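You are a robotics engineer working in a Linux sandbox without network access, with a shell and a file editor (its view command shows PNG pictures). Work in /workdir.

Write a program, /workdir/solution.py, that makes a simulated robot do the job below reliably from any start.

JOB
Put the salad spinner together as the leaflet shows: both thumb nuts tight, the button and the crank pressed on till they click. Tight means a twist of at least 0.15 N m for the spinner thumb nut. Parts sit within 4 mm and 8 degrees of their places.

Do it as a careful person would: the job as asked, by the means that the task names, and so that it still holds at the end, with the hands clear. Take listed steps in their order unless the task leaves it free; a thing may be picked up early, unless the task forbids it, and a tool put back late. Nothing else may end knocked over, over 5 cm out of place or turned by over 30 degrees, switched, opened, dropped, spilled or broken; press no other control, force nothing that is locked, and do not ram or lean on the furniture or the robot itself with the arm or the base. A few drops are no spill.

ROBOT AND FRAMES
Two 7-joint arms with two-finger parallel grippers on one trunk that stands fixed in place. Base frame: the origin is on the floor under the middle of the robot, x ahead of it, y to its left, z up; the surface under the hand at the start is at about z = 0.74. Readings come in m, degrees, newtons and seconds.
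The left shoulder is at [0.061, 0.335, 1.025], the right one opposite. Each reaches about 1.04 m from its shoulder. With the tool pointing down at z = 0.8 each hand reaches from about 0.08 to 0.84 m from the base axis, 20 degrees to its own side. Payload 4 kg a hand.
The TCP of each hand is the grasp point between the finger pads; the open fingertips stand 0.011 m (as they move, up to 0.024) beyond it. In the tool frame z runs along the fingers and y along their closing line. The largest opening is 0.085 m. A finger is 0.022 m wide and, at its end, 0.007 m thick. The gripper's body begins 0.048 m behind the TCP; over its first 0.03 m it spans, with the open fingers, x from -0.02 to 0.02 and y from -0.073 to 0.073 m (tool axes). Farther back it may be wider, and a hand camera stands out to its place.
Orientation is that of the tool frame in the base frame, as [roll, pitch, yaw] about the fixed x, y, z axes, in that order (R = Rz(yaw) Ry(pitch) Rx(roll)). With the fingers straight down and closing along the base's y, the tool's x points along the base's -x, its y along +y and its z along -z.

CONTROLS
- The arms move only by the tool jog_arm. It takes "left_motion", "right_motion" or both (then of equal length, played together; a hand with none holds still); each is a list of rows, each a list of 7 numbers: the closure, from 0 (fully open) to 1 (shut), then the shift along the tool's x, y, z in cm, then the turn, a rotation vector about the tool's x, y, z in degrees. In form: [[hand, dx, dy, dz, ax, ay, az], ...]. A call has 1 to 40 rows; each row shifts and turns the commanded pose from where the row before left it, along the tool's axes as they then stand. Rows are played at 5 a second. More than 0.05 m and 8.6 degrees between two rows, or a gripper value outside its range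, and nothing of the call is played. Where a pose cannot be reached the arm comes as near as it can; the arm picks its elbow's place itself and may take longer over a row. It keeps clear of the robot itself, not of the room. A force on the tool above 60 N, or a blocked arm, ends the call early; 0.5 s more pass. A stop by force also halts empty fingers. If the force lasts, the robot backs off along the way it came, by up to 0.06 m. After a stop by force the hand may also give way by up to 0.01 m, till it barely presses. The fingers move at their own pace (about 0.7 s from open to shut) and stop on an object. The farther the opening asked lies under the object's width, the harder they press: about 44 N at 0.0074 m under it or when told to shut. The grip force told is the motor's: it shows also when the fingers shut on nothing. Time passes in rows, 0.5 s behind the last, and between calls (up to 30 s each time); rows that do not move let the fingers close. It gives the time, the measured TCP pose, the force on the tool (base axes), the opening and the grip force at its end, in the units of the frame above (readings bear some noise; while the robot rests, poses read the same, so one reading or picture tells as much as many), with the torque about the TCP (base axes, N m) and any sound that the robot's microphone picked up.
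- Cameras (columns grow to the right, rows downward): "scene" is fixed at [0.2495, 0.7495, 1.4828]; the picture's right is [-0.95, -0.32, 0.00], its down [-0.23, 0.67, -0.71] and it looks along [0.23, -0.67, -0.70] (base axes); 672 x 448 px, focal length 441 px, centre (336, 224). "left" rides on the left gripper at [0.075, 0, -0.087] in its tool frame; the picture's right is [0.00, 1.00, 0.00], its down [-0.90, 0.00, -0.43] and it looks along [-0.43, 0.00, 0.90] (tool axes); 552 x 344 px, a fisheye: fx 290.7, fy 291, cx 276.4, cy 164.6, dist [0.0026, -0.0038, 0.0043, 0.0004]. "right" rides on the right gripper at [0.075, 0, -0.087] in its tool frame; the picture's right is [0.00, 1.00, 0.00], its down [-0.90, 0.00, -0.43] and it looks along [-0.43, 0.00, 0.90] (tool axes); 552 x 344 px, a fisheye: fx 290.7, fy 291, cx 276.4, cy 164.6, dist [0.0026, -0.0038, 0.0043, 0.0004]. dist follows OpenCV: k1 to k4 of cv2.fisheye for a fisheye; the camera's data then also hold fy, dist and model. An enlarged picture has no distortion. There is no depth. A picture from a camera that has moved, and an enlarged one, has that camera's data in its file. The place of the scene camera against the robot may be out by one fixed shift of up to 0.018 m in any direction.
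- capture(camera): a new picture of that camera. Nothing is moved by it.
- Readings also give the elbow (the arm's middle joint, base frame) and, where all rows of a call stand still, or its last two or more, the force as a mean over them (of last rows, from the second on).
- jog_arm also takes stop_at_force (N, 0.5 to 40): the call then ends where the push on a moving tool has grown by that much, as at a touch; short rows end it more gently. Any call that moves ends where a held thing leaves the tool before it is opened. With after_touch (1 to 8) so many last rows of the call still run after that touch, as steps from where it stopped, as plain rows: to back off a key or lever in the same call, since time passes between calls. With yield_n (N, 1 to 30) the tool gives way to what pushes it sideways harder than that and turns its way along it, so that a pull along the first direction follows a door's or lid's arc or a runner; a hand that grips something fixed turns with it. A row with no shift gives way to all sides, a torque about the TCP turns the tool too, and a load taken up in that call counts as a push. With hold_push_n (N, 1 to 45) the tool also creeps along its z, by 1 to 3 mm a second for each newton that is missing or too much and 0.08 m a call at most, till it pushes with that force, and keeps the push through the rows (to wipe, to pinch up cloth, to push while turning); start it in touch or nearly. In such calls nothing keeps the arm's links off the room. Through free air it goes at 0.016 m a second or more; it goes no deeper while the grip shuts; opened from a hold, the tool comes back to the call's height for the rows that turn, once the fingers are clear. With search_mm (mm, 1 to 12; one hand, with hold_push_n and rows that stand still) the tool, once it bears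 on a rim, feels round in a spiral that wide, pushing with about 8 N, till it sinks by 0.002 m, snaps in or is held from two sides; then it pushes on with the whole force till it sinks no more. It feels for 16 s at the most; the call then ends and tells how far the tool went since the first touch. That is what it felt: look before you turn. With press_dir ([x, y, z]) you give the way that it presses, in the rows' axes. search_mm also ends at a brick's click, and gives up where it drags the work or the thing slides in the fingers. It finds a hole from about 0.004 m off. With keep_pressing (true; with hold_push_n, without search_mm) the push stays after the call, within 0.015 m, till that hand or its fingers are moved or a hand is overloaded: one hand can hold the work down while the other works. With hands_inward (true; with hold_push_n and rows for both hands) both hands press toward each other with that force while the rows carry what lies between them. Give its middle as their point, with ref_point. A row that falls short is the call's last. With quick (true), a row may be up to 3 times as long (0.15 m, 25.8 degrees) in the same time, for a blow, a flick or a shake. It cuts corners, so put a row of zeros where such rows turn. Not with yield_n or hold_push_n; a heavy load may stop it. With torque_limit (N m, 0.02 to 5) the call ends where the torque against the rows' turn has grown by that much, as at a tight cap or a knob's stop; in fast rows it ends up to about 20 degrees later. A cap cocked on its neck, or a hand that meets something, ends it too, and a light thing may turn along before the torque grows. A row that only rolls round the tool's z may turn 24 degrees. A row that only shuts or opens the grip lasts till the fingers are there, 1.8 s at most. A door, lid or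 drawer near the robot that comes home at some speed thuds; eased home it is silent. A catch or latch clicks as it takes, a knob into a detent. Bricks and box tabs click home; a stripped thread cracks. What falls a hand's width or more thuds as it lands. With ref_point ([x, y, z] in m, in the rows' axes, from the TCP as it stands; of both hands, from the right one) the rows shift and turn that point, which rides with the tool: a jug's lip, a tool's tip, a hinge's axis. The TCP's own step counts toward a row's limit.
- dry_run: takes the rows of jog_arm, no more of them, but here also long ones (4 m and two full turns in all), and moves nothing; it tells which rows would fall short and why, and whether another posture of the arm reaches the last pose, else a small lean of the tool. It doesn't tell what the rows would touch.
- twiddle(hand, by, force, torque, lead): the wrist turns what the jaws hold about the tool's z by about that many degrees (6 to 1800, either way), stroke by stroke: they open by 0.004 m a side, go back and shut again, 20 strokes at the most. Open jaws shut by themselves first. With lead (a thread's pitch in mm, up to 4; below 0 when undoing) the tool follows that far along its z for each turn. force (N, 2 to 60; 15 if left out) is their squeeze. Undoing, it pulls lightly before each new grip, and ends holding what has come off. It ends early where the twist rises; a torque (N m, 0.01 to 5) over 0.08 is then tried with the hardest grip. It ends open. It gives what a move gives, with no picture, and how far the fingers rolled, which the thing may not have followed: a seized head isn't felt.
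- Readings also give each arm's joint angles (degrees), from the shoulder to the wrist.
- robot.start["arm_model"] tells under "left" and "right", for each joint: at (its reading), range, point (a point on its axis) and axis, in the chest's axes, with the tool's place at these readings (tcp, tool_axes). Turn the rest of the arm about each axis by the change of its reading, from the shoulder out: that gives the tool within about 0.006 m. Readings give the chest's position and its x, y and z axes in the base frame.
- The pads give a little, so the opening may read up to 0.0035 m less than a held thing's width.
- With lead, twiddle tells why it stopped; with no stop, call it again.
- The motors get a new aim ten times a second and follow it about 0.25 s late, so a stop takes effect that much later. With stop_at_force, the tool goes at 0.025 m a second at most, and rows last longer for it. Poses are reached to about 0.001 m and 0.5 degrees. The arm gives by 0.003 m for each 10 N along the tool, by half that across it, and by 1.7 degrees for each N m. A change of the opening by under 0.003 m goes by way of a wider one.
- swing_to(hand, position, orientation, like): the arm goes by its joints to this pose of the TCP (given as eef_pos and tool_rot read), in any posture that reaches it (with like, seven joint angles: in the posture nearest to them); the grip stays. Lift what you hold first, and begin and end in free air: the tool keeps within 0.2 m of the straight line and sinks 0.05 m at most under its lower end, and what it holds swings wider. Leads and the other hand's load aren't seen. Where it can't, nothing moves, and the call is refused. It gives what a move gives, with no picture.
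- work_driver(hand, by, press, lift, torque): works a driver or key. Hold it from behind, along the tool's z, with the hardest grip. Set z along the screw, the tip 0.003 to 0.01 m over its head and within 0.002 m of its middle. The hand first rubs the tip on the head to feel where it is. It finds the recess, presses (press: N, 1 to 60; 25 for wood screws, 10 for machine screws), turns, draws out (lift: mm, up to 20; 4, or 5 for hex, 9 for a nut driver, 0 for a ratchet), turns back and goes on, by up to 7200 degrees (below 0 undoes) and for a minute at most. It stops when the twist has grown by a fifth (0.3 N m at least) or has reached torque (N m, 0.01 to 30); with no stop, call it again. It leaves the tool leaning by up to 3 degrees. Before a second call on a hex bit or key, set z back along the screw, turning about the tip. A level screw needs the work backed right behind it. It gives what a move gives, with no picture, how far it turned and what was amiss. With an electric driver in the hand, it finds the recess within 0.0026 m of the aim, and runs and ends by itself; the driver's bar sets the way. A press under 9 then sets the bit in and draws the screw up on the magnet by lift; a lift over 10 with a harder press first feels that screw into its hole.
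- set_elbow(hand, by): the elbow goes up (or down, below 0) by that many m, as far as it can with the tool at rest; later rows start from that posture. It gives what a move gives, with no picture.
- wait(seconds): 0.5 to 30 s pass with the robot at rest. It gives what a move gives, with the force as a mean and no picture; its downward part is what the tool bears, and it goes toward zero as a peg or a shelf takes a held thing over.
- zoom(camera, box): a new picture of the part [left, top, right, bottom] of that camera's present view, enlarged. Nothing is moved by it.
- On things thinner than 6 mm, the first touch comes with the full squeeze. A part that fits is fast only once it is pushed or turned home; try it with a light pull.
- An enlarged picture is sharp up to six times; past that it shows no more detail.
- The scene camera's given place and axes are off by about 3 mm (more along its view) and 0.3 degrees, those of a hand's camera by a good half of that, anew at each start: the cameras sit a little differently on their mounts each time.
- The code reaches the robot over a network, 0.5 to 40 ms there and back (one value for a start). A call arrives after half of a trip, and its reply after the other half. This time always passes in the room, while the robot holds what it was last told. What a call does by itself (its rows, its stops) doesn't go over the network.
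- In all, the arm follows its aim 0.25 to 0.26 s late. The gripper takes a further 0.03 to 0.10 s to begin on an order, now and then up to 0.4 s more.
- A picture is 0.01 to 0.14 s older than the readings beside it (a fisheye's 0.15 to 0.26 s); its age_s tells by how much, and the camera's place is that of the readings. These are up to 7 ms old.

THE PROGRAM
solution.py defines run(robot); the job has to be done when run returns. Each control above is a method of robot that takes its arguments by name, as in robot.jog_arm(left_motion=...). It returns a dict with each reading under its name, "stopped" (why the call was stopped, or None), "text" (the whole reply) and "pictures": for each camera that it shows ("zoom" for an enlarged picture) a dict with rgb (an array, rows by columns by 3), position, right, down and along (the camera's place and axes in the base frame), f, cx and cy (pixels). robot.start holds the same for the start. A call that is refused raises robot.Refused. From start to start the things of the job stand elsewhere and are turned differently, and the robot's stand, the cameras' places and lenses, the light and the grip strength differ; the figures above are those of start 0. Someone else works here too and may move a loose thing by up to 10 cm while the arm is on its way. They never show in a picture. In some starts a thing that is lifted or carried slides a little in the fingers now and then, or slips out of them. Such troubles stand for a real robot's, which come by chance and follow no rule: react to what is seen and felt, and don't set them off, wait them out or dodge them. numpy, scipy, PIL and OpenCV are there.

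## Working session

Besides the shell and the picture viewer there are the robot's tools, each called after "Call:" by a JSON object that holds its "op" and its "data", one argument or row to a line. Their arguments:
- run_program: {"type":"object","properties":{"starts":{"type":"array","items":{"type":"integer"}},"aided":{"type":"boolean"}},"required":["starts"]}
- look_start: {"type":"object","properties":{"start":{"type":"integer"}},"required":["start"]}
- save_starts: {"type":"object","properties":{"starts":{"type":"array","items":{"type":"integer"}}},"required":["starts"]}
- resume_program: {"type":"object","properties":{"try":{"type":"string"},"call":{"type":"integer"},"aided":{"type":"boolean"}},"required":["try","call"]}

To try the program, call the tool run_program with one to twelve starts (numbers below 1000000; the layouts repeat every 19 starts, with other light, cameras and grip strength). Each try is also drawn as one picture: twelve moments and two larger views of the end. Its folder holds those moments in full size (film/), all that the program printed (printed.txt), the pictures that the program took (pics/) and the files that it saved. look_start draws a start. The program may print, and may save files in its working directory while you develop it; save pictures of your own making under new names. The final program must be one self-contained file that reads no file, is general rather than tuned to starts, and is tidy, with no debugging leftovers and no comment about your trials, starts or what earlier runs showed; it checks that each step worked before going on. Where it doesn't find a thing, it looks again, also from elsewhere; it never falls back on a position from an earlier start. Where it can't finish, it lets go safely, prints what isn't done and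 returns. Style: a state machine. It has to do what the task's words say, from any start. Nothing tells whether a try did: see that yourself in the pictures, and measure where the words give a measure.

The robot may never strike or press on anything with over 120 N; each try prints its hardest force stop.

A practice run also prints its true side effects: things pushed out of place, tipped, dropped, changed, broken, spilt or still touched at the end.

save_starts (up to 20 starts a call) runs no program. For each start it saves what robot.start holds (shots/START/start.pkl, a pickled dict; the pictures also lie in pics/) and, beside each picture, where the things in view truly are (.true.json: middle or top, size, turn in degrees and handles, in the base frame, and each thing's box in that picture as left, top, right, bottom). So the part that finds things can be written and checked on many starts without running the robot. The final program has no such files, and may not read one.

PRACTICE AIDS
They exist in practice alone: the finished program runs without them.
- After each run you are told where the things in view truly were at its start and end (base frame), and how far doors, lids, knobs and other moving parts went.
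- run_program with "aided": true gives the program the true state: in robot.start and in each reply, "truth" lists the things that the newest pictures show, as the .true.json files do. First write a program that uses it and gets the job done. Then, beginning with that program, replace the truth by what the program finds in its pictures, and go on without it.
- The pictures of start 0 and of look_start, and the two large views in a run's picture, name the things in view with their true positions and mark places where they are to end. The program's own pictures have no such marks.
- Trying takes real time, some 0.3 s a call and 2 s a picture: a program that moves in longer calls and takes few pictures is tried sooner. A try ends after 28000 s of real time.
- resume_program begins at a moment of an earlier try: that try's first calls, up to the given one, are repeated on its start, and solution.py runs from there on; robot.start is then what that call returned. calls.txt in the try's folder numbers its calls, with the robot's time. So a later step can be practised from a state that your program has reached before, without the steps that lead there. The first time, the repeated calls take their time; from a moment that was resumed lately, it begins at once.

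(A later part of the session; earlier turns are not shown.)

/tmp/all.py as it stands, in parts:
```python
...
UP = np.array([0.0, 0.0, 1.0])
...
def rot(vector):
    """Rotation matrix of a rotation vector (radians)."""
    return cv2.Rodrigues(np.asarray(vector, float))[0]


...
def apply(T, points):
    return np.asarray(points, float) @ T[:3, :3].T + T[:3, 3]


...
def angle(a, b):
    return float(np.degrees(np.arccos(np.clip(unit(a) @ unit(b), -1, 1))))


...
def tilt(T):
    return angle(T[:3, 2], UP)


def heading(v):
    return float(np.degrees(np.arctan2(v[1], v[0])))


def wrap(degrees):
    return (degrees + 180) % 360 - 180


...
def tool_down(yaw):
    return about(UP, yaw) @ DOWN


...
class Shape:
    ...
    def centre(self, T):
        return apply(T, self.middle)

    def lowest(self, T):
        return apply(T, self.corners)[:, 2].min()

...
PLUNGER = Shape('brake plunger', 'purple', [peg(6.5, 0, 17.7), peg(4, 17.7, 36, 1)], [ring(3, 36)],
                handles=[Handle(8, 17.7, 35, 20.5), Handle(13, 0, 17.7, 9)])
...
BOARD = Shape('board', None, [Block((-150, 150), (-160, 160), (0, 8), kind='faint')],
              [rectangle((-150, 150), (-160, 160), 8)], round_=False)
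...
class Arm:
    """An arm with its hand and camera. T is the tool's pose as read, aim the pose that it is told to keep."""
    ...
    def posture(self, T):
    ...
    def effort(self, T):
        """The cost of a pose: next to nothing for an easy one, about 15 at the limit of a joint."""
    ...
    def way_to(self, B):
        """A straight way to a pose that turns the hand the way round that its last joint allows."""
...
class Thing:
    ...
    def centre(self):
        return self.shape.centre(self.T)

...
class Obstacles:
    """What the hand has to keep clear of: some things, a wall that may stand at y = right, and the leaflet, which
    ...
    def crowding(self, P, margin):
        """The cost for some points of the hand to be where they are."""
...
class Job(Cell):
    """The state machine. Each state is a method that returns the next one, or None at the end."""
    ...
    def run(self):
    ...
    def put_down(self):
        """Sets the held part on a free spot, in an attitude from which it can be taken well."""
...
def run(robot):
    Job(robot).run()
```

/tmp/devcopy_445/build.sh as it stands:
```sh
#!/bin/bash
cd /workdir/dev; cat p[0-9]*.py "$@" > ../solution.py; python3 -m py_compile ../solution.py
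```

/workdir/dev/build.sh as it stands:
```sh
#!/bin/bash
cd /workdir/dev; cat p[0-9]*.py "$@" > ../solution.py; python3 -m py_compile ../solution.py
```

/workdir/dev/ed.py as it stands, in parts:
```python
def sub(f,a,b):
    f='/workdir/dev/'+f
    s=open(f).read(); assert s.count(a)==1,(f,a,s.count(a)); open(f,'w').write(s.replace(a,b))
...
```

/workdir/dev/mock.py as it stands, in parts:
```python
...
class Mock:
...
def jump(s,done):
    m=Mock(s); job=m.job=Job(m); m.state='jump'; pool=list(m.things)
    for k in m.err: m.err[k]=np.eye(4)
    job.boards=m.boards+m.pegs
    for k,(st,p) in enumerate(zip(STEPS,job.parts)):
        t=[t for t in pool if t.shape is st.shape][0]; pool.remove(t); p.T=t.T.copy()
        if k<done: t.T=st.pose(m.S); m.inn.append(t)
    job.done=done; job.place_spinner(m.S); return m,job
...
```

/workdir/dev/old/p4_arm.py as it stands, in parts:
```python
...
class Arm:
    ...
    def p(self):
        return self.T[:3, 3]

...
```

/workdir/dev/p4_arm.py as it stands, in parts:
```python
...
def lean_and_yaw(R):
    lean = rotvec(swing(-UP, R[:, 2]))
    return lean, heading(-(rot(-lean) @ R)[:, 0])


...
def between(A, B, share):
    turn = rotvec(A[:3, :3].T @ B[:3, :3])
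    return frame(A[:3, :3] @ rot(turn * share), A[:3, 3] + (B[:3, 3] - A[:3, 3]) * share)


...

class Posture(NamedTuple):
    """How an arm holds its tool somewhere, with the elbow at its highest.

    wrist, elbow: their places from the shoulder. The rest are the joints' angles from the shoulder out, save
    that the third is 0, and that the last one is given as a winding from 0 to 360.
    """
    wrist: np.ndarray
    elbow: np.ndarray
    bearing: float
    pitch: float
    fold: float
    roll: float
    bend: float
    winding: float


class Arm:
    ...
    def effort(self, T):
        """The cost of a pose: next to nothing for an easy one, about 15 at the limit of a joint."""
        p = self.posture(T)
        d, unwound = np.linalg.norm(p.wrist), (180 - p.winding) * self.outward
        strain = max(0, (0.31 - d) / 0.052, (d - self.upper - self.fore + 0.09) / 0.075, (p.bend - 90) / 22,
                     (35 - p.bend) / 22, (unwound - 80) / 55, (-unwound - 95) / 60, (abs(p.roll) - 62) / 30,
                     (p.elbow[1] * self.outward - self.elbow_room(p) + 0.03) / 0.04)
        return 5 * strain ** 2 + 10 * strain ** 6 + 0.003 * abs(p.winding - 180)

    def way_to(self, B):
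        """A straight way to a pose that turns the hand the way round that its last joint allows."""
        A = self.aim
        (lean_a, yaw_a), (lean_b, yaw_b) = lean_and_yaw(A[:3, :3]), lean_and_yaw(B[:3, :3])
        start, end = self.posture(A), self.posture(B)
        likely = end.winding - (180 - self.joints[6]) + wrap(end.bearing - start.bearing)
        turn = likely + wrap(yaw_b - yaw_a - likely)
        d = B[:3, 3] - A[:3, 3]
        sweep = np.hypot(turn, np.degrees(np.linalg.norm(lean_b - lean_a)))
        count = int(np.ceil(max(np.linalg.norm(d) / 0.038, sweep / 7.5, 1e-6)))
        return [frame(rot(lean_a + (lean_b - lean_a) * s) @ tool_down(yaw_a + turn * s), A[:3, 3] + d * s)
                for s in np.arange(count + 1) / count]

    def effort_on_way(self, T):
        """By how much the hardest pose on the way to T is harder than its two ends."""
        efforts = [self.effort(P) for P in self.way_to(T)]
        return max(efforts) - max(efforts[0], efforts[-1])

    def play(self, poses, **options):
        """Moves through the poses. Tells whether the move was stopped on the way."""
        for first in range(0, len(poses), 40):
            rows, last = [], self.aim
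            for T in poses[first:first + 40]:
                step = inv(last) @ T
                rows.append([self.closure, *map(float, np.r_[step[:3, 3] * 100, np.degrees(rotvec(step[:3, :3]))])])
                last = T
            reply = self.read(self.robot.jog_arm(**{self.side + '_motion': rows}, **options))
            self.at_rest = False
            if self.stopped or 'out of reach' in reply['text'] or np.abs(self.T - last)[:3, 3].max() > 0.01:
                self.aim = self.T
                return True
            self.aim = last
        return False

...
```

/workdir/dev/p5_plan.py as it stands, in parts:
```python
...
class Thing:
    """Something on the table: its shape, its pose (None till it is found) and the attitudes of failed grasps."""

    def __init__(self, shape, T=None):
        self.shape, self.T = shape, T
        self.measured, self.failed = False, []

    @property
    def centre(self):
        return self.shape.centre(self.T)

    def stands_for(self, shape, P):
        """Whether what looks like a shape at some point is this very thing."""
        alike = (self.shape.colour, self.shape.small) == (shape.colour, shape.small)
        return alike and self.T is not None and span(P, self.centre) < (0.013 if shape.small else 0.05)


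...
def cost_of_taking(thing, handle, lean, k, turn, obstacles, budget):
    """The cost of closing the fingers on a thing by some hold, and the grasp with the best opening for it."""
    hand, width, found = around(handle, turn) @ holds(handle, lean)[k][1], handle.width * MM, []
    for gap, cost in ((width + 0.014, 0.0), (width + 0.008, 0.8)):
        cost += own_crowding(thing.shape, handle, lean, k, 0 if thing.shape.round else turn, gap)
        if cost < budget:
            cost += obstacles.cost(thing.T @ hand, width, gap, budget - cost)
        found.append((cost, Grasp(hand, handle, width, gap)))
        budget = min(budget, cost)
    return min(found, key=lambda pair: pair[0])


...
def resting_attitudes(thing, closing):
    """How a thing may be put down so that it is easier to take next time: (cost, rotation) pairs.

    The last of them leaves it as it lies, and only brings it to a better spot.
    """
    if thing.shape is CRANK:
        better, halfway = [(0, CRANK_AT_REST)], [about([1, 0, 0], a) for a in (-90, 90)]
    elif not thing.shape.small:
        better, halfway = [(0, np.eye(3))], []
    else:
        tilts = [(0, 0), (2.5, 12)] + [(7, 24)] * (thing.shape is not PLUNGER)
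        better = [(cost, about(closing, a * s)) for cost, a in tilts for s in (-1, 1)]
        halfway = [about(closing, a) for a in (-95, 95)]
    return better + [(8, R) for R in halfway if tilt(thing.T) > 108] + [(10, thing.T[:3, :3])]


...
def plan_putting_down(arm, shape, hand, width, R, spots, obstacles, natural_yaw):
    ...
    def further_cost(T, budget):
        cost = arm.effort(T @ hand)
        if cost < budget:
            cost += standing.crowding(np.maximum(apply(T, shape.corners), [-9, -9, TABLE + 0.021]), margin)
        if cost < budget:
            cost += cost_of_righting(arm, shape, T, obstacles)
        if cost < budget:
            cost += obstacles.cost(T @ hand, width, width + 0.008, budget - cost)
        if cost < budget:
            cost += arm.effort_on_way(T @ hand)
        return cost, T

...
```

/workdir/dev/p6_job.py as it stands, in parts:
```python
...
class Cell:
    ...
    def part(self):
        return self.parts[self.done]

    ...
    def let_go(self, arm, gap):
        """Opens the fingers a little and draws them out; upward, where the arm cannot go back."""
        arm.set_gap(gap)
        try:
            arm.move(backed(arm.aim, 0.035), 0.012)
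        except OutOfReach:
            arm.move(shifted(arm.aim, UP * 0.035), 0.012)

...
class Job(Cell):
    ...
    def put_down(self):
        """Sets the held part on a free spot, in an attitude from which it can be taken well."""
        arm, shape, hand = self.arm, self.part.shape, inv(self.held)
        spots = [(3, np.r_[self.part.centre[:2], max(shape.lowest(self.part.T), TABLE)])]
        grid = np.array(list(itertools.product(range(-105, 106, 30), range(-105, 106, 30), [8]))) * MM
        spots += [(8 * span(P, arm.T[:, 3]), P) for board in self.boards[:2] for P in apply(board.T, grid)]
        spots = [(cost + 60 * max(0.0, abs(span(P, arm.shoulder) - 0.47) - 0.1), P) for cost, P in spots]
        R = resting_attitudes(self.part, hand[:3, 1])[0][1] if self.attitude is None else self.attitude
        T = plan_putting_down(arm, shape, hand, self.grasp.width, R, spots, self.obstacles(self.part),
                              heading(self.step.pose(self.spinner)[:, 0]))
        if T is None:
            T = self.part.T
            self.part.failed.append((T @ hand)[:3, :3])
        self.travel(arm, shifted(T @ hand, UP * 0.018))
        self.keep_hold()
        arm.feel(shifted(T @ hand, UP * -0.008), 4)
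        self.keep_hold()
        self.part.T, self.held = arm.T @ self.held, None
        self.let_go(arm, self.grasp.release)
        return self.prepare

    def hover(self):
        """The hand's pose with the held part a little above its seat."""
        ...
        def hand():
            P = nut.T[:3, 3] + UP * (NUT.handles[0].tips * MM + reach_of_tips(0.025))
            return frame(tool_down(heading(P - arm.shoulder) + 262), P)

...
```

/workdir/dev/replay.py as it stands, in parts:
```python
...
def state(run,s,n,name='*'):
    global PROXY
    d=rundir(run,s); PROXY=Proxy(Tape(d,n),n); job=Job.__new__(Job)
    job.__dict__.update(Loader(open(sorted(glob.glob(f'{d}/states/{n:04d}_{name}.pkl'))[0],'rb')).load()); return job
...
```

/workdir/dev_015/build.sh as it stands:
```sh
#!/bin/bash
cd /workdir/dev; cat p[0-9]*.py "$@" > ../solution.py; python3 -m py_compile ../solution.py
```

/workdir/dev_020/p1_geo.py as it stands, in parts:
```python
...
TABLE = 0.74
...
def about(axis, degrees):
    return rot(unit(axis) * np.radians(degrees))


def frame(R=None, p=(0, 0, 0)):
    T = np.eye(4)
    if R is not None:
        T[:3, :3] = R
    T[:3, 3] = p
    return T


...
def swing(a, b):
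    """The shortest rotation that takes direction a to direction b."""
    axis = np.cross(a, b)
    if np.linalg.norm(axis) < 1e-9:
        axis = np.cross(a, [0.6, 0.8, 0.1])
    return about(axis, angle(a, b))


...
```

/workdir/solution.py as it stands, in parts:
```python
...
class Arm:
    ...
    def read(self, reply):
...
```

```bash
cd /workdir/dev; cat > /tmp/s11.py <<'EOF'
from mock import *
import lib
orig=Arm.effort_on_way; rec=[]
def spy(self,T):
    r=orig(self,T); way=self.way_to(T); k=int(np.argmax([self.effort(P) for P in way]))
    rec.append((round(r,1),k,len(way),T[:2,3]*1e3,'from',np.array(self.posture(way[0])[2:]).round(),'worst',np.array(self.posture(way[k])[2:]).round(),'to',np.array(self.posture(T)[2:]).round(),round(self.effort(T)))); return r
Arm.effort_on_way=spy
for s,d in [(3,0),(7,7),(13,7)]:
    m,job=jump(s,d); st=job.prepare; m.warn=lambda *a:None
    for i in range(24):
        m.state=n=st.__name__; p=job.part; rec.clear()
        try: st=st()
        except Trouble as e: st=job.recover
        if n=='put_down':
            print(s,job.arm.side,'put %d,%d t%d'%(*(p.centre[:2]*1e3),tilt(p.T)),len(rec),round(angle(job.attitude[:,2],UP)))
            for r in rec[:2]: print('    ',*r)
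        if n=='fit': break
EOF
./py /tmp/s11.py | cut -c1-230
```

```text
3 left put 299,462 t87 35 12
     21.5 7 13 [462.  393.4] from [ 53.  31. 139. -53.  25. 219.] worst [ -6.  38. 123.  42.  36. 348.] to [-20.  62.  89.  40.  77. 338.] 19
     23.9 7 13 [462.  363.4] from [ 53.  31. 139. -53.  25. 219.] worst [ -8.  38. 122.  41.  37. 349.] to [-23.  63.  87.  38.  79. 338.] 19
3 left put 299,462 t87 35 12
     8.8 8 12 [464.8 394.7] from [ 53.  31. 138. -52.  25. 220.] worst [-10.  47. 106.  33.  55. 342.] to [-17.  64.  81.  35.  83. 337.] 18
     9.9 8 12 [464.8 364.7] from [ 53.  31. 138. -52.  25. 220.] worst [-12.  47. 105.  31.  56. 343.] to [-20.  65.  79.  32.  85. 338.] 19
3 left put 425,409 t88 2 89
     0.0 4 5 [432.5 404.6] from [ 10.  33. 128.  27.  35. 158.] worst [  0.  42. 105.  17.  49. 155.] to [  0.  42. 105.  17.  49. 155.] 0
     0.0 4 5 [430.3 402.7] from [ 10.  33. 128.  27.  35. 158.] worst [ -3.  40. 111.  24.  42. 146.] to [ -3.  40. 111.  24.  42. 146.] 0
3 left put 575,350 t12 76 12
     0.0 11 12 [433.1 397.6] from [ 53.  50. 121. -64.  55. 191.] worst [ -6.  42. 108.  26.  47. 327.] to [ -6.  42. 108.  26.  47. 327.] 9
     5.6 7 12 [428.5 395.9] from [ 53.  50. 121. -64.  55. 191.] worst [ 13.  31. 127. -11.  14. 265.] to [ -9.  40. 116.  38.  39. 322.] 6
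7 right put 316,49 t89 5 90
     0.0 0 7 [ 452.7 -289.7] from [ 17.  32. 132.   8.  34. 170.] worst [ 17.  32. 132.   8.  34. 170.] to [  6.  46.  96.   1.  56. 175.] 0
     0.0 0 7 [ 452.7 -319.7] from [ 17.  32. 132.   8.  34. 170.] worst [ 17.  32. 132.   8.  34. 170.] to [  2.  46.  96.  -0.  56. 177.] 0
7 left put 316,49 t89 2 90
     0.0 1 2 [304.5  52.1] from [-52.  34. 115.   6.  35. 217.] worst [-52.  36. 116.   6.  32. 217.] to [-52.  36. 116.   6.  32. 217.] 0
     0.0 6 7 [305.8  44.2] from [-52.  34. 115.   6.  35. 217.] worst [-50.  37. 113.  -0.  35. 249.] to [-50.  37. 113.  -0.  35. 249.] 0
7 left put 526,110 t0 12 0
     0.0 32 33 [309.   30.9] from [-86.  46. 123.  66.  49. 168.] worst [-71.  56.  88.  27.  75. 337.] to [-71.  56.  88.  27.  75. 337.] 18
     0.0 29 30 [302.9  34.4] from [-86.  46. 123.  66.  49. 168.] worst [-78.  52. 101.  38.  64. 336.] to [-78.  52. 101.  38.  64. 336.] 16
13 right put 535,-329 t90 8 90
     0.0 0 4 [ 447.2 -440.1] from [-27.  34. 119.  -8.  30. 113.] worst [-27.  34. 119.  -8.  30. 113.] to [-13.  39. 110.  -5.  36. 102.] 0
     0.0 14 15 [ 436.  -450.5] from [-27.  34. 119.  -8.  30. 113.] worst [-14.  35. 120.  -9.  22. 200.] to [-14.  35. 120.  -9.  22. 200.] 2
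13 right put 535,-269 t90 5 91
     0.0 1 2 [ 538.8 -320.7] from [  3.  41.  98.  -3.  41. 249.] worst [  3.  43.  98.  -2.  39. 249.] to [  3.  43.  98.  -2.  39. 249.] 0
     0.0 0 4 [ 541.8 -322.2] from [  3.  41.  98.  -3.  41. 249.] worst [  3.  41.  98.  -3.  41. 249.] to [  2.  44.  97.  -2.  40. 230.] 0
13 right put 535,-269 t90 1 91
     0.0 1 2 [ 538.8 -260.8] from [  9.  42.  96.  -2.  42. 242.] worst [  9.  44.  97.  -2.  40. 243.] to [  9.  44.  97.  -2.  40. 243.] 0
13 right put 535,-269 t91 1 91
     0.0 1 2 [ 538.9 -261. ] from [  9.  42.  96.  -1.  43. 243.] worst [  9.  44.  97.  -1.  41. 244.] to [  9.  44.  97.  -1.  41. 244.] 0
```

```bash
cd /workdir/dev; grep -n "def swing" -A8 p1_geo.py; cat > _e.py <<'EOF'
from ed import *
sub('p4_arm.py',"(abs(p.roll) - 62) / 30,","(abs(p.roll) - 70) / 32,")
sub('p5_plan.py','''    """Something on the table: its shape, its pose (None till it is found) and the attitudes of failed grasps."""
''','''    """Something on the table: its shape and its pose (None till it is found).

    failed holds the attitudes of the grasps that were of no use, and moves tells how often it has been put down.
    """
''')
sub('p5_plan.py',"self.measured, self.failed = False, []","self.measured, self.failed, self.moves = False, [], 0")
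sub('p5_plan.py',"+ [(10, thing.T[:3, :3])]\n",'''+ [(11 + 4 * thing.moves, thing.T[:3, :3])]


@functools.lru_cache(None)
def least_effort(arm, up):
    """The effort of the easiest pose at the table in which `up`, a direction in the tool's frame, is the vertical."""
    places = [np.r_[arm.shoulder[:2] + [ahead, 0], TABLE + 0.03] for ahead in (0.38, 0.52)]
    return min(arm.effort(frame(about(UP, yaw) @ swing(up, UP), P)) for yaw in range(0, 360, 20) for P in places)
''')
sub('p5_plan.py','''        if cost < budget:
            down = frame(R''','''        if cost < budget:
            cost += 0.5 * least_effort(arm, tuple(np.round(R[2] @ grasp.hand[:3, :3], 1)))
        if cost < budget:
            down = frame(R''')
sub('p6_job.py','''        self.part.T, self.held = arm.T @ self.held, None
        self.let_go(arm, self.grasp.release)
        return self.prepare
''','''        self.part.T, self.held = arm.T @ self.held, None
        self.part.moves += 1
        self.let_go(arm, self.grasp.release)
        return self.prepare
''')
EOF
python3 _e.py; rm _e.py; cat > /tmp/s10.py <<'EOF'
from mock import *
for s,d in [(3,0),(6,0),(16,0),(7,7),(8,7),(13,7),(3,4),(16,5),(3,12),(5,12),(11,12)][int(sys.argv[1])::2]:
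    m,job=jump(s,d); st=job.prepare; seq=[]; t0=time.time(); m.warn=lambda *a:None; tr=job.travel
    def travel(arm,T):
        if m.state in('take','put_down'): p=arm.posture(T); seq.append('%s[e%.0f+%.0f r%.0f w%.0f]'%(m.state[0],arm.effort(T),arm.effort_on_way(T),p.roll,p.winding))
        tr(arm,T)
    job.travel=travel
    for i in range(24):
        m.state=n=st.__name__; p=job.part
        try: st=st()
        except Trouble as e: seq.append('T:'+str(e)[12:30]); st=job.recover
        if n=='put_down': seq.append('%d,%d t%d;'%(*(p.centre[:2]*1e3),tilt(p.T)))
        if n=='fit': seq.append('fit'); break
    print(s,p.shape.name,*seq,'%.0fs'%(time.time()-t0),flush=True)
EOF
cat > /tmp/both.sh <<'EOF'
cd /workdir/dev; (timeout 570 ./py $1 0 > /tmp/o0.txt 2>&1 &  timeout 570 ./py $1 1 > /tmp/o1.txt 2>&1; wait); cat /tmp/o0.txt /tmp/o1.txt | cut -c1-300 | tail -${2:-40}
EOF
bash /tmp/both.sh /tmp/s10.py
```

```text
89:def swing(a, b):
90-    """The shortest rotation that takes direction a to direction b."""
91-    axis = np.cross(a, b)
92-    if np.linalg.norm(axis) < 1e-9:
93-        axis = np.cross(a, [0.6, 0.8, 0.1])
94-    return about(axis, angle(a, b))
95-
96-
97-def span(a, b):
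3 pivot bush t[e1+0 r-46 w224] p[e2+0 r-53 w220] 299,462 t87; t[e1+58 r-45 w225] p[e2+0 r-52 w221] 299,462 t87; t[e0+18 r-27 w253] p[e1+0 r-30 w251] 299,462 t87; T:sh cannot be reach t[e1+0 r-45 w226] p[e2+0 r-51 w222] 299,462 t87; T:sh cannot be reach T:sh cannot be reach 17s
16 pivot bush t[e0+0 r15 w210] p[e0+0 r19 w266] 491,167 t89; t[e0+0 r-10 w229] p[e11+0 r41 w330] 523,287 t12; t[e0+0 r0 w143] fit 9s
8 brake plunger t[e0+0 r-3 w208] p[e0+0 r3 w86] 446,-500 t90; t[e0+0 r-38 w211] p[e1+0 r-56 w63] 626,-409 t12; t[e0+0 r0 w184] fit 9s
3 red pinion t[e0+0 r-0 w178] p[e0+0 r-1 w181] 426,-350 t0; t[e0+0 r-1 w182] fit 5s
3 crank t[e0+0 r1 w243] p[e0+0 r2 w123] 576,-349 t91; t[e0+0 r-52 w231] p[e6+0 r46 w303] 485,-139 t21; t[e0+0 r4 w159] fit 21s
11 crank t[e0+0 r18 w245] p[e0+0 r6 w269] 436,-339 t88; t[e0+0 r-27 w219] p[e2+0 r49 w288] 346,149 t21; t[e0+0 r-4 w101] fit 10s
6 pivot bush t[e0+0 r2 w116] p[e8+0 r43 w326] 545,360 t24; t[e0+0 r-0 w177] fit 8s
7 brake plunger t[e0+0 r7 w169] p[e0+0 r-19 w216] 465,-349 t89; t[e0+0 r66 w158] p[e3+0 r-35 w46] 526,-499 t12; t[e0+0 r0 w183] fit 11s
13 brake plunger t[e0+0 r-7 w114] p[e1+0 r-0 w72] 535,-329 t90; t[e0+0 r22 w100] T:did not close well t[e0+0 r23 w101] T:did not close well t[e0+0 r23 w101] T:did not close well t[e0+0 r-1 w250] p[e0+0 r-1 w243] 535,-269 t90; t[e0+0 r59 w146] p[e3+0 r-40 w48] 625,-299 t0; 30s
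16 blue idler gear t[e0+0 r-8 w165] p[e0+0 r-2 w182] 435,-299 t12; t[e0+0 r0 w180] fit 5s
5 crank t[e0+0 r-1 w140] p[e1+0 r3 w272] 576,-369 t89; t[e0+0 r-32 w229] p[e1+0 r-45 w61] 546,-339 t21; t[e4+0 r12 w44] fit 22s
```

```bash
cd /workdir/dev; cat > /tmp/s12.py <<'EOF'
from mock import *
import lib
np.set_printoptions(precision=2,suppress=True,linewidth=170)
m,job=jump(int(sys.argv[1]),int(sys.argv[2])); st=job.prepare; m.warn=lambda *a:None
while st.__name__!='put_down': m.state=st.__name__; st=st()
arm=job.arm; st=[]; f=lib.plan_putting_down
def g(*a): r=f(*a); st.append((a,r)); raise StopIteration
lib.plan_putting_down=g
try: job.put_down()
except StopIteration: pass
(a,shape,hand,width,R,spots,ob,ny),T=st[0]
print('tilt',angle(R[:,2],UP),'up in hand',R[2]@hand[:3,:3],least_effort(arm,tuple(R[2]@hand[:3,:3])),T is None, [b.T[:2,3] for b in job.boards], heading(job.part.T[:,2]))
standing = Obstacles([thing for thing in ob.things if thing.shape is not BOARD]); margin = np.full(len(shape.corners), 0.02)
for yaw in range(0,360,20):
    turned = about(UP, yaw) @ R
    offset = np.r_[(turned @ shape.middle)[:2], shape.lowest(frame(turned))]
    res=[]
    for cost,P in spots:
        T=frame(turned,P-offset); e=arm.effort(T@hand)
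        if e>30: continue
        c1=standing.crowding(np.maximum(apply(T, shape.corners), [-9, -9, TABLE + 0.021]), margin); c2=arm.effort_on_way(T@hand); c3=ob.cost(T@hand,width,width+.008,99)
        res.append((cost+e+c1+c2+c3,cost,e,c1,c2,c3,*P[:2],*np.array(arm.posture(T@hand)[2:]).round()))
    if res: print(yaw,round(heading((frame(turned)@hand)[:,2])),np.array(min(res)),'\n          ',np.array(min(res,key=lambda r:r[0]-r[4])))
EOF
./py /tmp/s12.py 3 0
```

```text
tilt 12.000000000527143 up in hand [ 0.83  0.   -0.56] 6.744137734291374 True [array([0.47, 0.3 ]), array([ 0.47, -0.24]), array([ 0.47, -0.24])] 142.77327401348361
0 30 [12229.88    14.76     5.94     8.17 12077.63   123.38     0.58    -0.17   -67.      82.      34.      57.      81.     295.  ] 
           [15771.76     6.41     3.44     5.36 15701.98    54.57     0.37    -0.17   -84.      73.      56.      50.      85.     315.  ]
20 50 [11050.08     2.83    23.65     0.   11022.72     0.88     0.58     0.26   -40.      58.     106.      79.      58.     341.  ] 
           [11050.08     2.83    23.65     0.   11022.72     0.88     0.58     0.26   -40.      58.     106.      79.      58.     341.  ]
40 70 [5880.66    2.32   19.25    1.16 5814.29   43.65    0.58    0.41  -23.     59.    103.     75.     59.    338.  ] 
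           [12957.25     2.57    12.54     0.   12941.55     0.58     0.58     0.32   -33.      61.      94.      63.      65.     332.  ]
60 90 [ 91.47   2.47   7.72   0.    80.87   0.41   0.58   0.35 -27.    66.    76.    49.    78.   326.  ] 
           [ 91.47   2.47   7.72   0.    80.87   0.41   0.58   0.35 -27.    66.    76.    49.    78.   326.  ]
80 110 [ 26.63   2.47   6.33   0.    17.42   0.41   0.58   0.35 -22.    75.    52.    38.    96.   323.  ] 
           [ 26.63   2.47   6.33   0.    17.42   0.41   0.58   0.35 -22.    75.    52.    38.    96.   323.  ]
100 130 [ 23.41   2.04  13.36   0.     7.6    0.41   0.52   0.35 -17.    75.    50.    28.   104.   333.  ] 
           [ 23.41   2.04  13.36   0.     7.6    0.41   0.52   0.35 -17.    75.    50.    28.   104.   333.  ]
120 150 [ 50.93   1.4   25.19   0.     0.    24.34   0.46   0.41  -6.    72.    59.    20.   102.   342.  ] 
           [ 50.93   1.4   25.19   0.     0.    24.34   0.46   0.41  -6.    72.    59.    20.   102.   342.  ]
160 -170 [140.15   4.92  17.17   2.51   0.   115.54   0.37  -0.14 -37.    87.    22.   -40.   111.    47.  ] 
           [140.15   4.92  17.17   2.51   0.   115.54   0.37  -0.14 -37.    87.    22.   -40.   111.    47.  ]
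180 -150 [163.61   6.81  10.44  20.27   0.   126.09   0.43  -0.14 -29.    80.    38.   -46.    96.    50.  ] 
           [163.61   6.81  10.44  20.27   0.   126.09   0.43  -0.14 -29.    80.    38.   -46.    96.    50.  ]
200 -130 [ 45.94  18.21  26.85   0.     0.     0.88   0.46  -0.32 -38.    90.    14.   -56.    84.    77.  ] 
           [ 45.94  18.21  26.85   0.     0.     0.88   0.46  -0.32 -38.    90.    14.   -56.    84.    77.  ]
220 -110 [ 32.19   3.14  27.32   0.     0.     1.73   0.58   0.2   11.    70.    64.   -45.    85.    38.  ] 
           [ 32.19   3.14  27.32   0.     0.     1.73   0.58   0.2   11.    70.    64.   -45.    85.    38.  ]
240 -90 [ 41.35  24.23   1.85   0.    14.86   0.41   0.58  -0.35 -39.    75.    51.   -77.    42.    72.  ] 
           [ 41.35  24.23   1.85   0.    14.86   0.41   0.58  -0.35 -39.    75.    51.   -77.    42.    72.  ]
300 -30 [14264.37    19.99    21.23     0.03 14217.24     5.86     0.46    -0.35   -74.      66.      78.     104.      36.     316.  ] 
           [15417.19    24.23    17.5      0.   15370.16     5.3      0.58    -0.35   -63.      70.      66.     103.      28.     304.  ]
320 -10 [12759.44    19.99     0.99     0.04 12736.47     1.95     0.46    -0.35   -79.      74.      55.      72.      54.     296.  ] 
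           [15397.68    18.22     1.27     0.   15377.78     0.41     0.4     -0.35   -84.      73.      58.      71.      58.     300.  ]
340 10 [12197.48    16.92     1.11    10.34 12054.01   115.11     0.52    -0.26   -74.      76.      48.      63.      67.     297.  ] 
           [20231.84    10.01     2.97     5.74 20211.3      1.82     0.37    -0.23   -87.      70.      66.      61.      71.     313.  ]
```

```bash
cd /workdir/dev; cat > _e.py <<'EOF'
from ed import *
between('p4_arm.py','    def way_to(self, B):','    def play(self, poses','''    def way_by_lean(self, B):
        """A straight way to a pose that evenly changes the lean, and turns the way round that the last joint allows."""
        A = self.aim
        (lean_a, yaw_a), (lean_b, yaw_b) = lean_and_yaw(A[:3, :3]), lean_and_yaw(B[:3, :3])
        start, end = self.posture(A), self.posture(B)
        likely = end.winding - (180 - self.joints[6]) + wrap(end.bearing - start.bearing)
        turn = likely + wrap(yaw_b - yaw_a - likely)
        return [frame(rot(lean_a + (lean_b - lean_a) * s) @ tool_down(yaw_a + turn * s), P)
                for s, P in stages(A, B, np.hypot(turn, np.degrees(np.linalg.norm(lean_b - lean_a))))]

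    def way_by_joints(self, B):
        """A straight way to a pose that turns the hand as an even move of all joints would."""
        start, end = (np.array(self.posture(T)[2:]) for T in (self.aim, B))
        start[5] = 180 - self.joints[6] + wrap(start[5] - 180 + self.joints[6])
        return [frame(tool_attitude(*(start + (end - start) * s)), P)
                for s, P in stages(self.aim, B, np.linalg.norm(end - start))]

    def hardship(self, way):
        """By how much the hardest pose on a way is harder than its two ends."""
        efforts = [self.effort(T) for T in way]
        return max(efforts) - max(efforts[0], efforts[-1])

    def way_to(self, B):
        way, other = self.way_by_lean(B), self.way_by_joints(B)
        return way if self.hardship(way) < self.hardship(other) + 4 else other

''')
sub('p4_arm.py','''class Posture(NamedTuple):''','''def stages(A, B, sweep):
    """Evenly spaced (share, point) pairs from A to B, for a move that turns by so many degrees."""
    d = B[:3, 3] - A[:3, 3]
    count = int(np.ceil(max(np.linalg.norm(d) / 0.038, sweep / 7.5, 1e-6)))
    return [(s, A[:3, 3] + d * s) for s in np.arange(count + 1) / count]


def tool_attitude(bearing, pitch, fold, roll, bend, winding):
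    y = [0, 1, 0]
    return about(UP, bearing) @ about(y, pitch + fold) @ about(UP, roll) @ about(y, bend) @ about(UP, -winding)


class Posture(NamedTuple):''')
sub('p5_plan.py','arm.effort_on_way(T @ hand)','arm.hardship(arm.way_to(T @ hand))')
EOF
python3 _e.py; rm _e.py; cat ed.py; grep -n "def play" -B3 p4_arm.py; sed -i 's/arm.effort_on_way(T)/arm.hardship(arm.way_to(T))/' /tmp/s10.py; sed -i 's/arm.effort_on_way(T@hand)/arm.hardship(arm.way_to(T@hand))/' /tmp/s12.py; bash /tmp/both.sh /tmp/s10.py
```

```text
def sub(f,a,b):
    f='/workdir/dev/'+f
    s=open(f).read(); assert s.count(a)==1,(f,a,s.count(a)); open(f,'w').write(s.replace(a,b))
def between(f,a,b,new):
    f='/workdir/dev/'+f
    s=open(f).read(); assert s.count(a)==1,(f,a,s.count(a)); i=s.index(a); j=s.index(b,i+len(a)) if b else len(s); open(f,'w').write(s[:i]+new+s[j:])
143-        way, other = self.way_by_lean(B), self.way_by_joints(B)
144-        return way if self.hardship(way) < self.hardship(other) + 4 else other
145-
146:    def play(self, poses, **options):
3 pivot bush t[e1+0 r-46 w224] p[e6+0 r39 w322] 575,350 t12; t[e0+0 r0 w247] fit 4s
16 pivot bush t[e0+0 r15 w210] p[e0+0 r19 w266] 491,167 t89; t[e0+0 r-10 w229] p[e11+0 r41 w330] 523,287 t12; t[e0+0 r0 w143] fit 9s
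8 brake plunger t[e0+0 r-3 w208] p[e0+0 r3 w86] 446,-500 t90; t[e0+0 r-38 w211] p[e1+0 r-56 w63] 626,-409 t12; t[e0+0 r0 w184] fit 10s
3 red pinion t[e0+0 r-0 w178] p[e0+0 r-1 w181] 426,-350 t0; t[e0+0 r-1 w182] fit 5s
3 crank t[e0+0 r1 w243] p[e0+0 r2 w123] 576,-349 t91; t[e0+0 r-52 w231] p[e6+0 r46 w303] 485,-139 t21; t[e0+0 r4 w159] fit 20s
11 crank t[e0+0 r18 w245] p[e0+0 r6 w269] 436,-339 t88; t[e0+0 r-27 w219] p[e2+0 r49 w288] 346,149 t21; t[e0+0 r-4 w101] fit 10s
6 pivot bush t[e0+0 r2 w116] p[e8+0 r43 w326] 545,360 t24; t[e0+0 r-0 w177] fit 8s
7 brake plunger t[e0+0 r7 w169] p[e0+0 r-19 w216] 465,-349 t89; t[e0+0 r66 w158] p[e3+0 r-35 w46] 526,-499 t12; t[e0+0 r0 w183] fit 10s
13 brake plunger t[e0+0 r-7 w114] p[e1+0 r-0 w72] 535,-329 t90; t[e0+0 r22 w100] T:did not close well t[e0+0 r23 w101] T:did not close well t[e0+0 r23 w101] T:did not close well t[e0+0 r-1 w250] p[e0+0 r-1 w243] 535,-269 t90; t[e0+0 r59 w146] p[e3+0 r-40 w48] 625,-299 t0; 27s
16 blue idler gear t[e0+0 r-8 w165] p[e0+0 r-2 w182] 435,-299 t12; t[e0+0 r0 w180] fit 4s
5 crank t[e0+0 r-1 w140] p[e1+0 r3 w272] 576,-369 t89; t[e0+0 r-32 w229] p[e1+0 r-45 w61] 546,-339 t21; t[e4+0 r12 w44] fit 20s
```

```bash
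cd /workdir/dev; sed -n 30,140p mock.py | cut -c1-260 | grep -n -i "gap\|width" | head -20; cat > /tmp/s13.py <<'EOF'
from mock import *
np.set_printoptions(precision=2,suppress=True,linewidth=170)
m,job=jump(13,7); st=job.prepare; m.warn=lambda *a:print('W',*a)
for i in range(24):
    m.state=n=st.__name__; p=job.part
    try: st=st()
    except Trouble as e:
        G=job.grasp; print(e,job.arm.gap,G.width,G.hand[:3,3]*1e3,G.hand[:3,2],p.centre*1e3,tilt(p.T),heading(p.T[:,2]))
        t=[t for t in m.things if t.shape is PLUNGER][0]; print(t.centre*1e3,tilt(t.T),heading(t.T[:,2])); break
rng=np.random.default_rng(0); arm=job.arm; worst=0
for i in range(300):
    B=frame(rot(np.r_[rng.uniform(-1,1,2),0])@tool_down(rng.uniform(0,360)),[rng.uniform(.2,1.1),rng.uniform(-.6,.6),rng.uniform(.76,1.1)])
    w=arm.way_by_joints(B); worst=max(worst,abs(w[-1]-B).max(),abs(w[0]-arm.aim).max())
print(worst)
EOF
./py /tmp/s13.py
```

```text
12:            r.update({k+'_eef_pos':a.T[:3,3].copy(),k+'_tool_rot':Rotation.from_matrix(a.T[:3,:3]).as_euler('xyz',degrees=True),k+'_finger_gap':a.gap,k+'_force':[0,0,0],k+'_moment':[0,0,a.Mz],k+'_joint angles':(a.senses*[(p:=a.posture(a.T)).bearing,p.pitch,0,p
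25:    def fingers(m,k,gap):
27:        if m.hold[k] and gap>a.gap:
37:        if not m.hold[k] and gap<a.gap:
40:                    Q=apply(inv(a.T)@t.T,[[*(np.array(h.at)*MM),z*MM] for z in np.linspace(h.low,h.high,12)]); w=h.width*MM
41:                    if gap<w<a.gap and not m.hold[k] and ((abs(Q[:,0])<(.07 if h.flat else .011))&(abs(Q[:,1])<(a.gap-w)/2+.001)&(Q[:,2]<(.08 if h.flat else reach_of_tips(w)))&(Q[:,2]>-.02)).sum()>2:
42:                        m.hold[k]=[t,Grasp(None,h,w,0).centred(inv(a.T)@t.T)]; a.gap=w
43:        if not m.hold[k]: a.gap=gap
66:            elif a.gap==0 and stop_at_force and len(m.inn)>11:
73:            P=apply(T,hand_skin(round(a.gap,3),round(a.gap,3))[0])
W effort left 33 [-28.  32.  60.   0.  89.  36.] prepare
W effort left 19 [-27.  31.  62.   0.  88.  42.] prepare
W effort right 139 [  9.  16.  92.   0.  72. 344.] prepare
W effort right 81 [  9.  16.  91.   0.  72. 336.] prepare
W effort right 45 [ 10.  17.  91.   0.  72. 328.] prepare
W effort right 24 [ 11.  17.  91.   0.  73. 321.] prepare
the fingers did not close well on the brake plunger 0.008 0.013000000000000001 [ 7.65 21.02 18.55] [-0.33 -0.91 -0.24] [ 535.99 -330.03  754.58] 90.14331107697167 -106.44052846632232
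[ 536.01 -329.94  754.5 ] 90.00482231157129 -106.43641329783377
2.586794086573141e-06
```

```bash
cd /workdir/dev; tail -12 mock.py | cut -c1-250; cat > /tmp/s14.py <<'EOF'
from mock import *
import mock
orig=Arm.way_to; cur=[None]
def way_to(self,B):
    w=orig(self,B); a=self.way_by_lean(B)
    if sys._getframe(1).f_code.co_name=='travel' and (len(a)!=len(w) or abs(a[len(a)//2]-w[len(a)//2]).max()>1e-9):
        print('joints way',sys._getframe(2).f_code.co_name,sys._getframe(3).f_code.co_name,self.side,'%.0f %.0f'%(self.hardship(a),self.hardship(w)),'lean max %.0f vs %.0f'%tuple(max(angle(T[:3,2],-UP) for T in x) for x in (a,w)),flush=True)
    return w
Arm.way_to=way_to
for s in ([3],[6])[int(sys.argv[1])]:
    m=Mock(s); m.state='?'; m.warn=lambda *a:None; job=Job(m); m.job=job; job.run()
EOF
bash /tmp/both.sh /tmp/s14.py
```

```text
        setattr(job,n,wrap_)
    job.run(); print(s,'done',job.done,'sim %.0f s'%m.t,'calls',m.calls,'pics',m.pics,'cpu %.0f'%(time.time()-t0),*trace,flush=True); return m
def jump(s,done):
    m=Mock(s); job=m.job=Job(m); m.state='jump'; pool=list(m.things)
    for k in m.err: m.err[k]=np.eye(4)
    job.boards=m.boards+m.pegs
    for k,(st,p) in enumerate(zip(STEPS,job.parts)):
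        t=[t for t in pool if t.shape is st.shape][0]; pool.remove(t); p.T=t.T.copy()
        if k<done: t.T=st.pose(m.S); m.inn.append(t)
    job.done=done; job.place_spinner(m.S); return m,job
if __name__=='__main__':
    for s in sys.argv[1:]: play(int(s),verbose='V' in os.environ)
joints way take run left 6 0 lean max 50 vs 50
joints way put_down run left 45 0 lean max 50 vs 50
The salad spinner is put together.
joints way put_down run left 4 0 lean max 45 vs 45
The salad spinner is put together.
```

```bash
cd /workdir/dev; ./build.sh h.py; mkdir -p ../dev_021; cp p*.py h.py ../dev_021/; python3 -c "import ast;ast.parse(open('/workdir/solution.py').read())"; df -h /workdir | tail -1
```

```text
/dev/vda        252G  5.9G   76G   8% /
```

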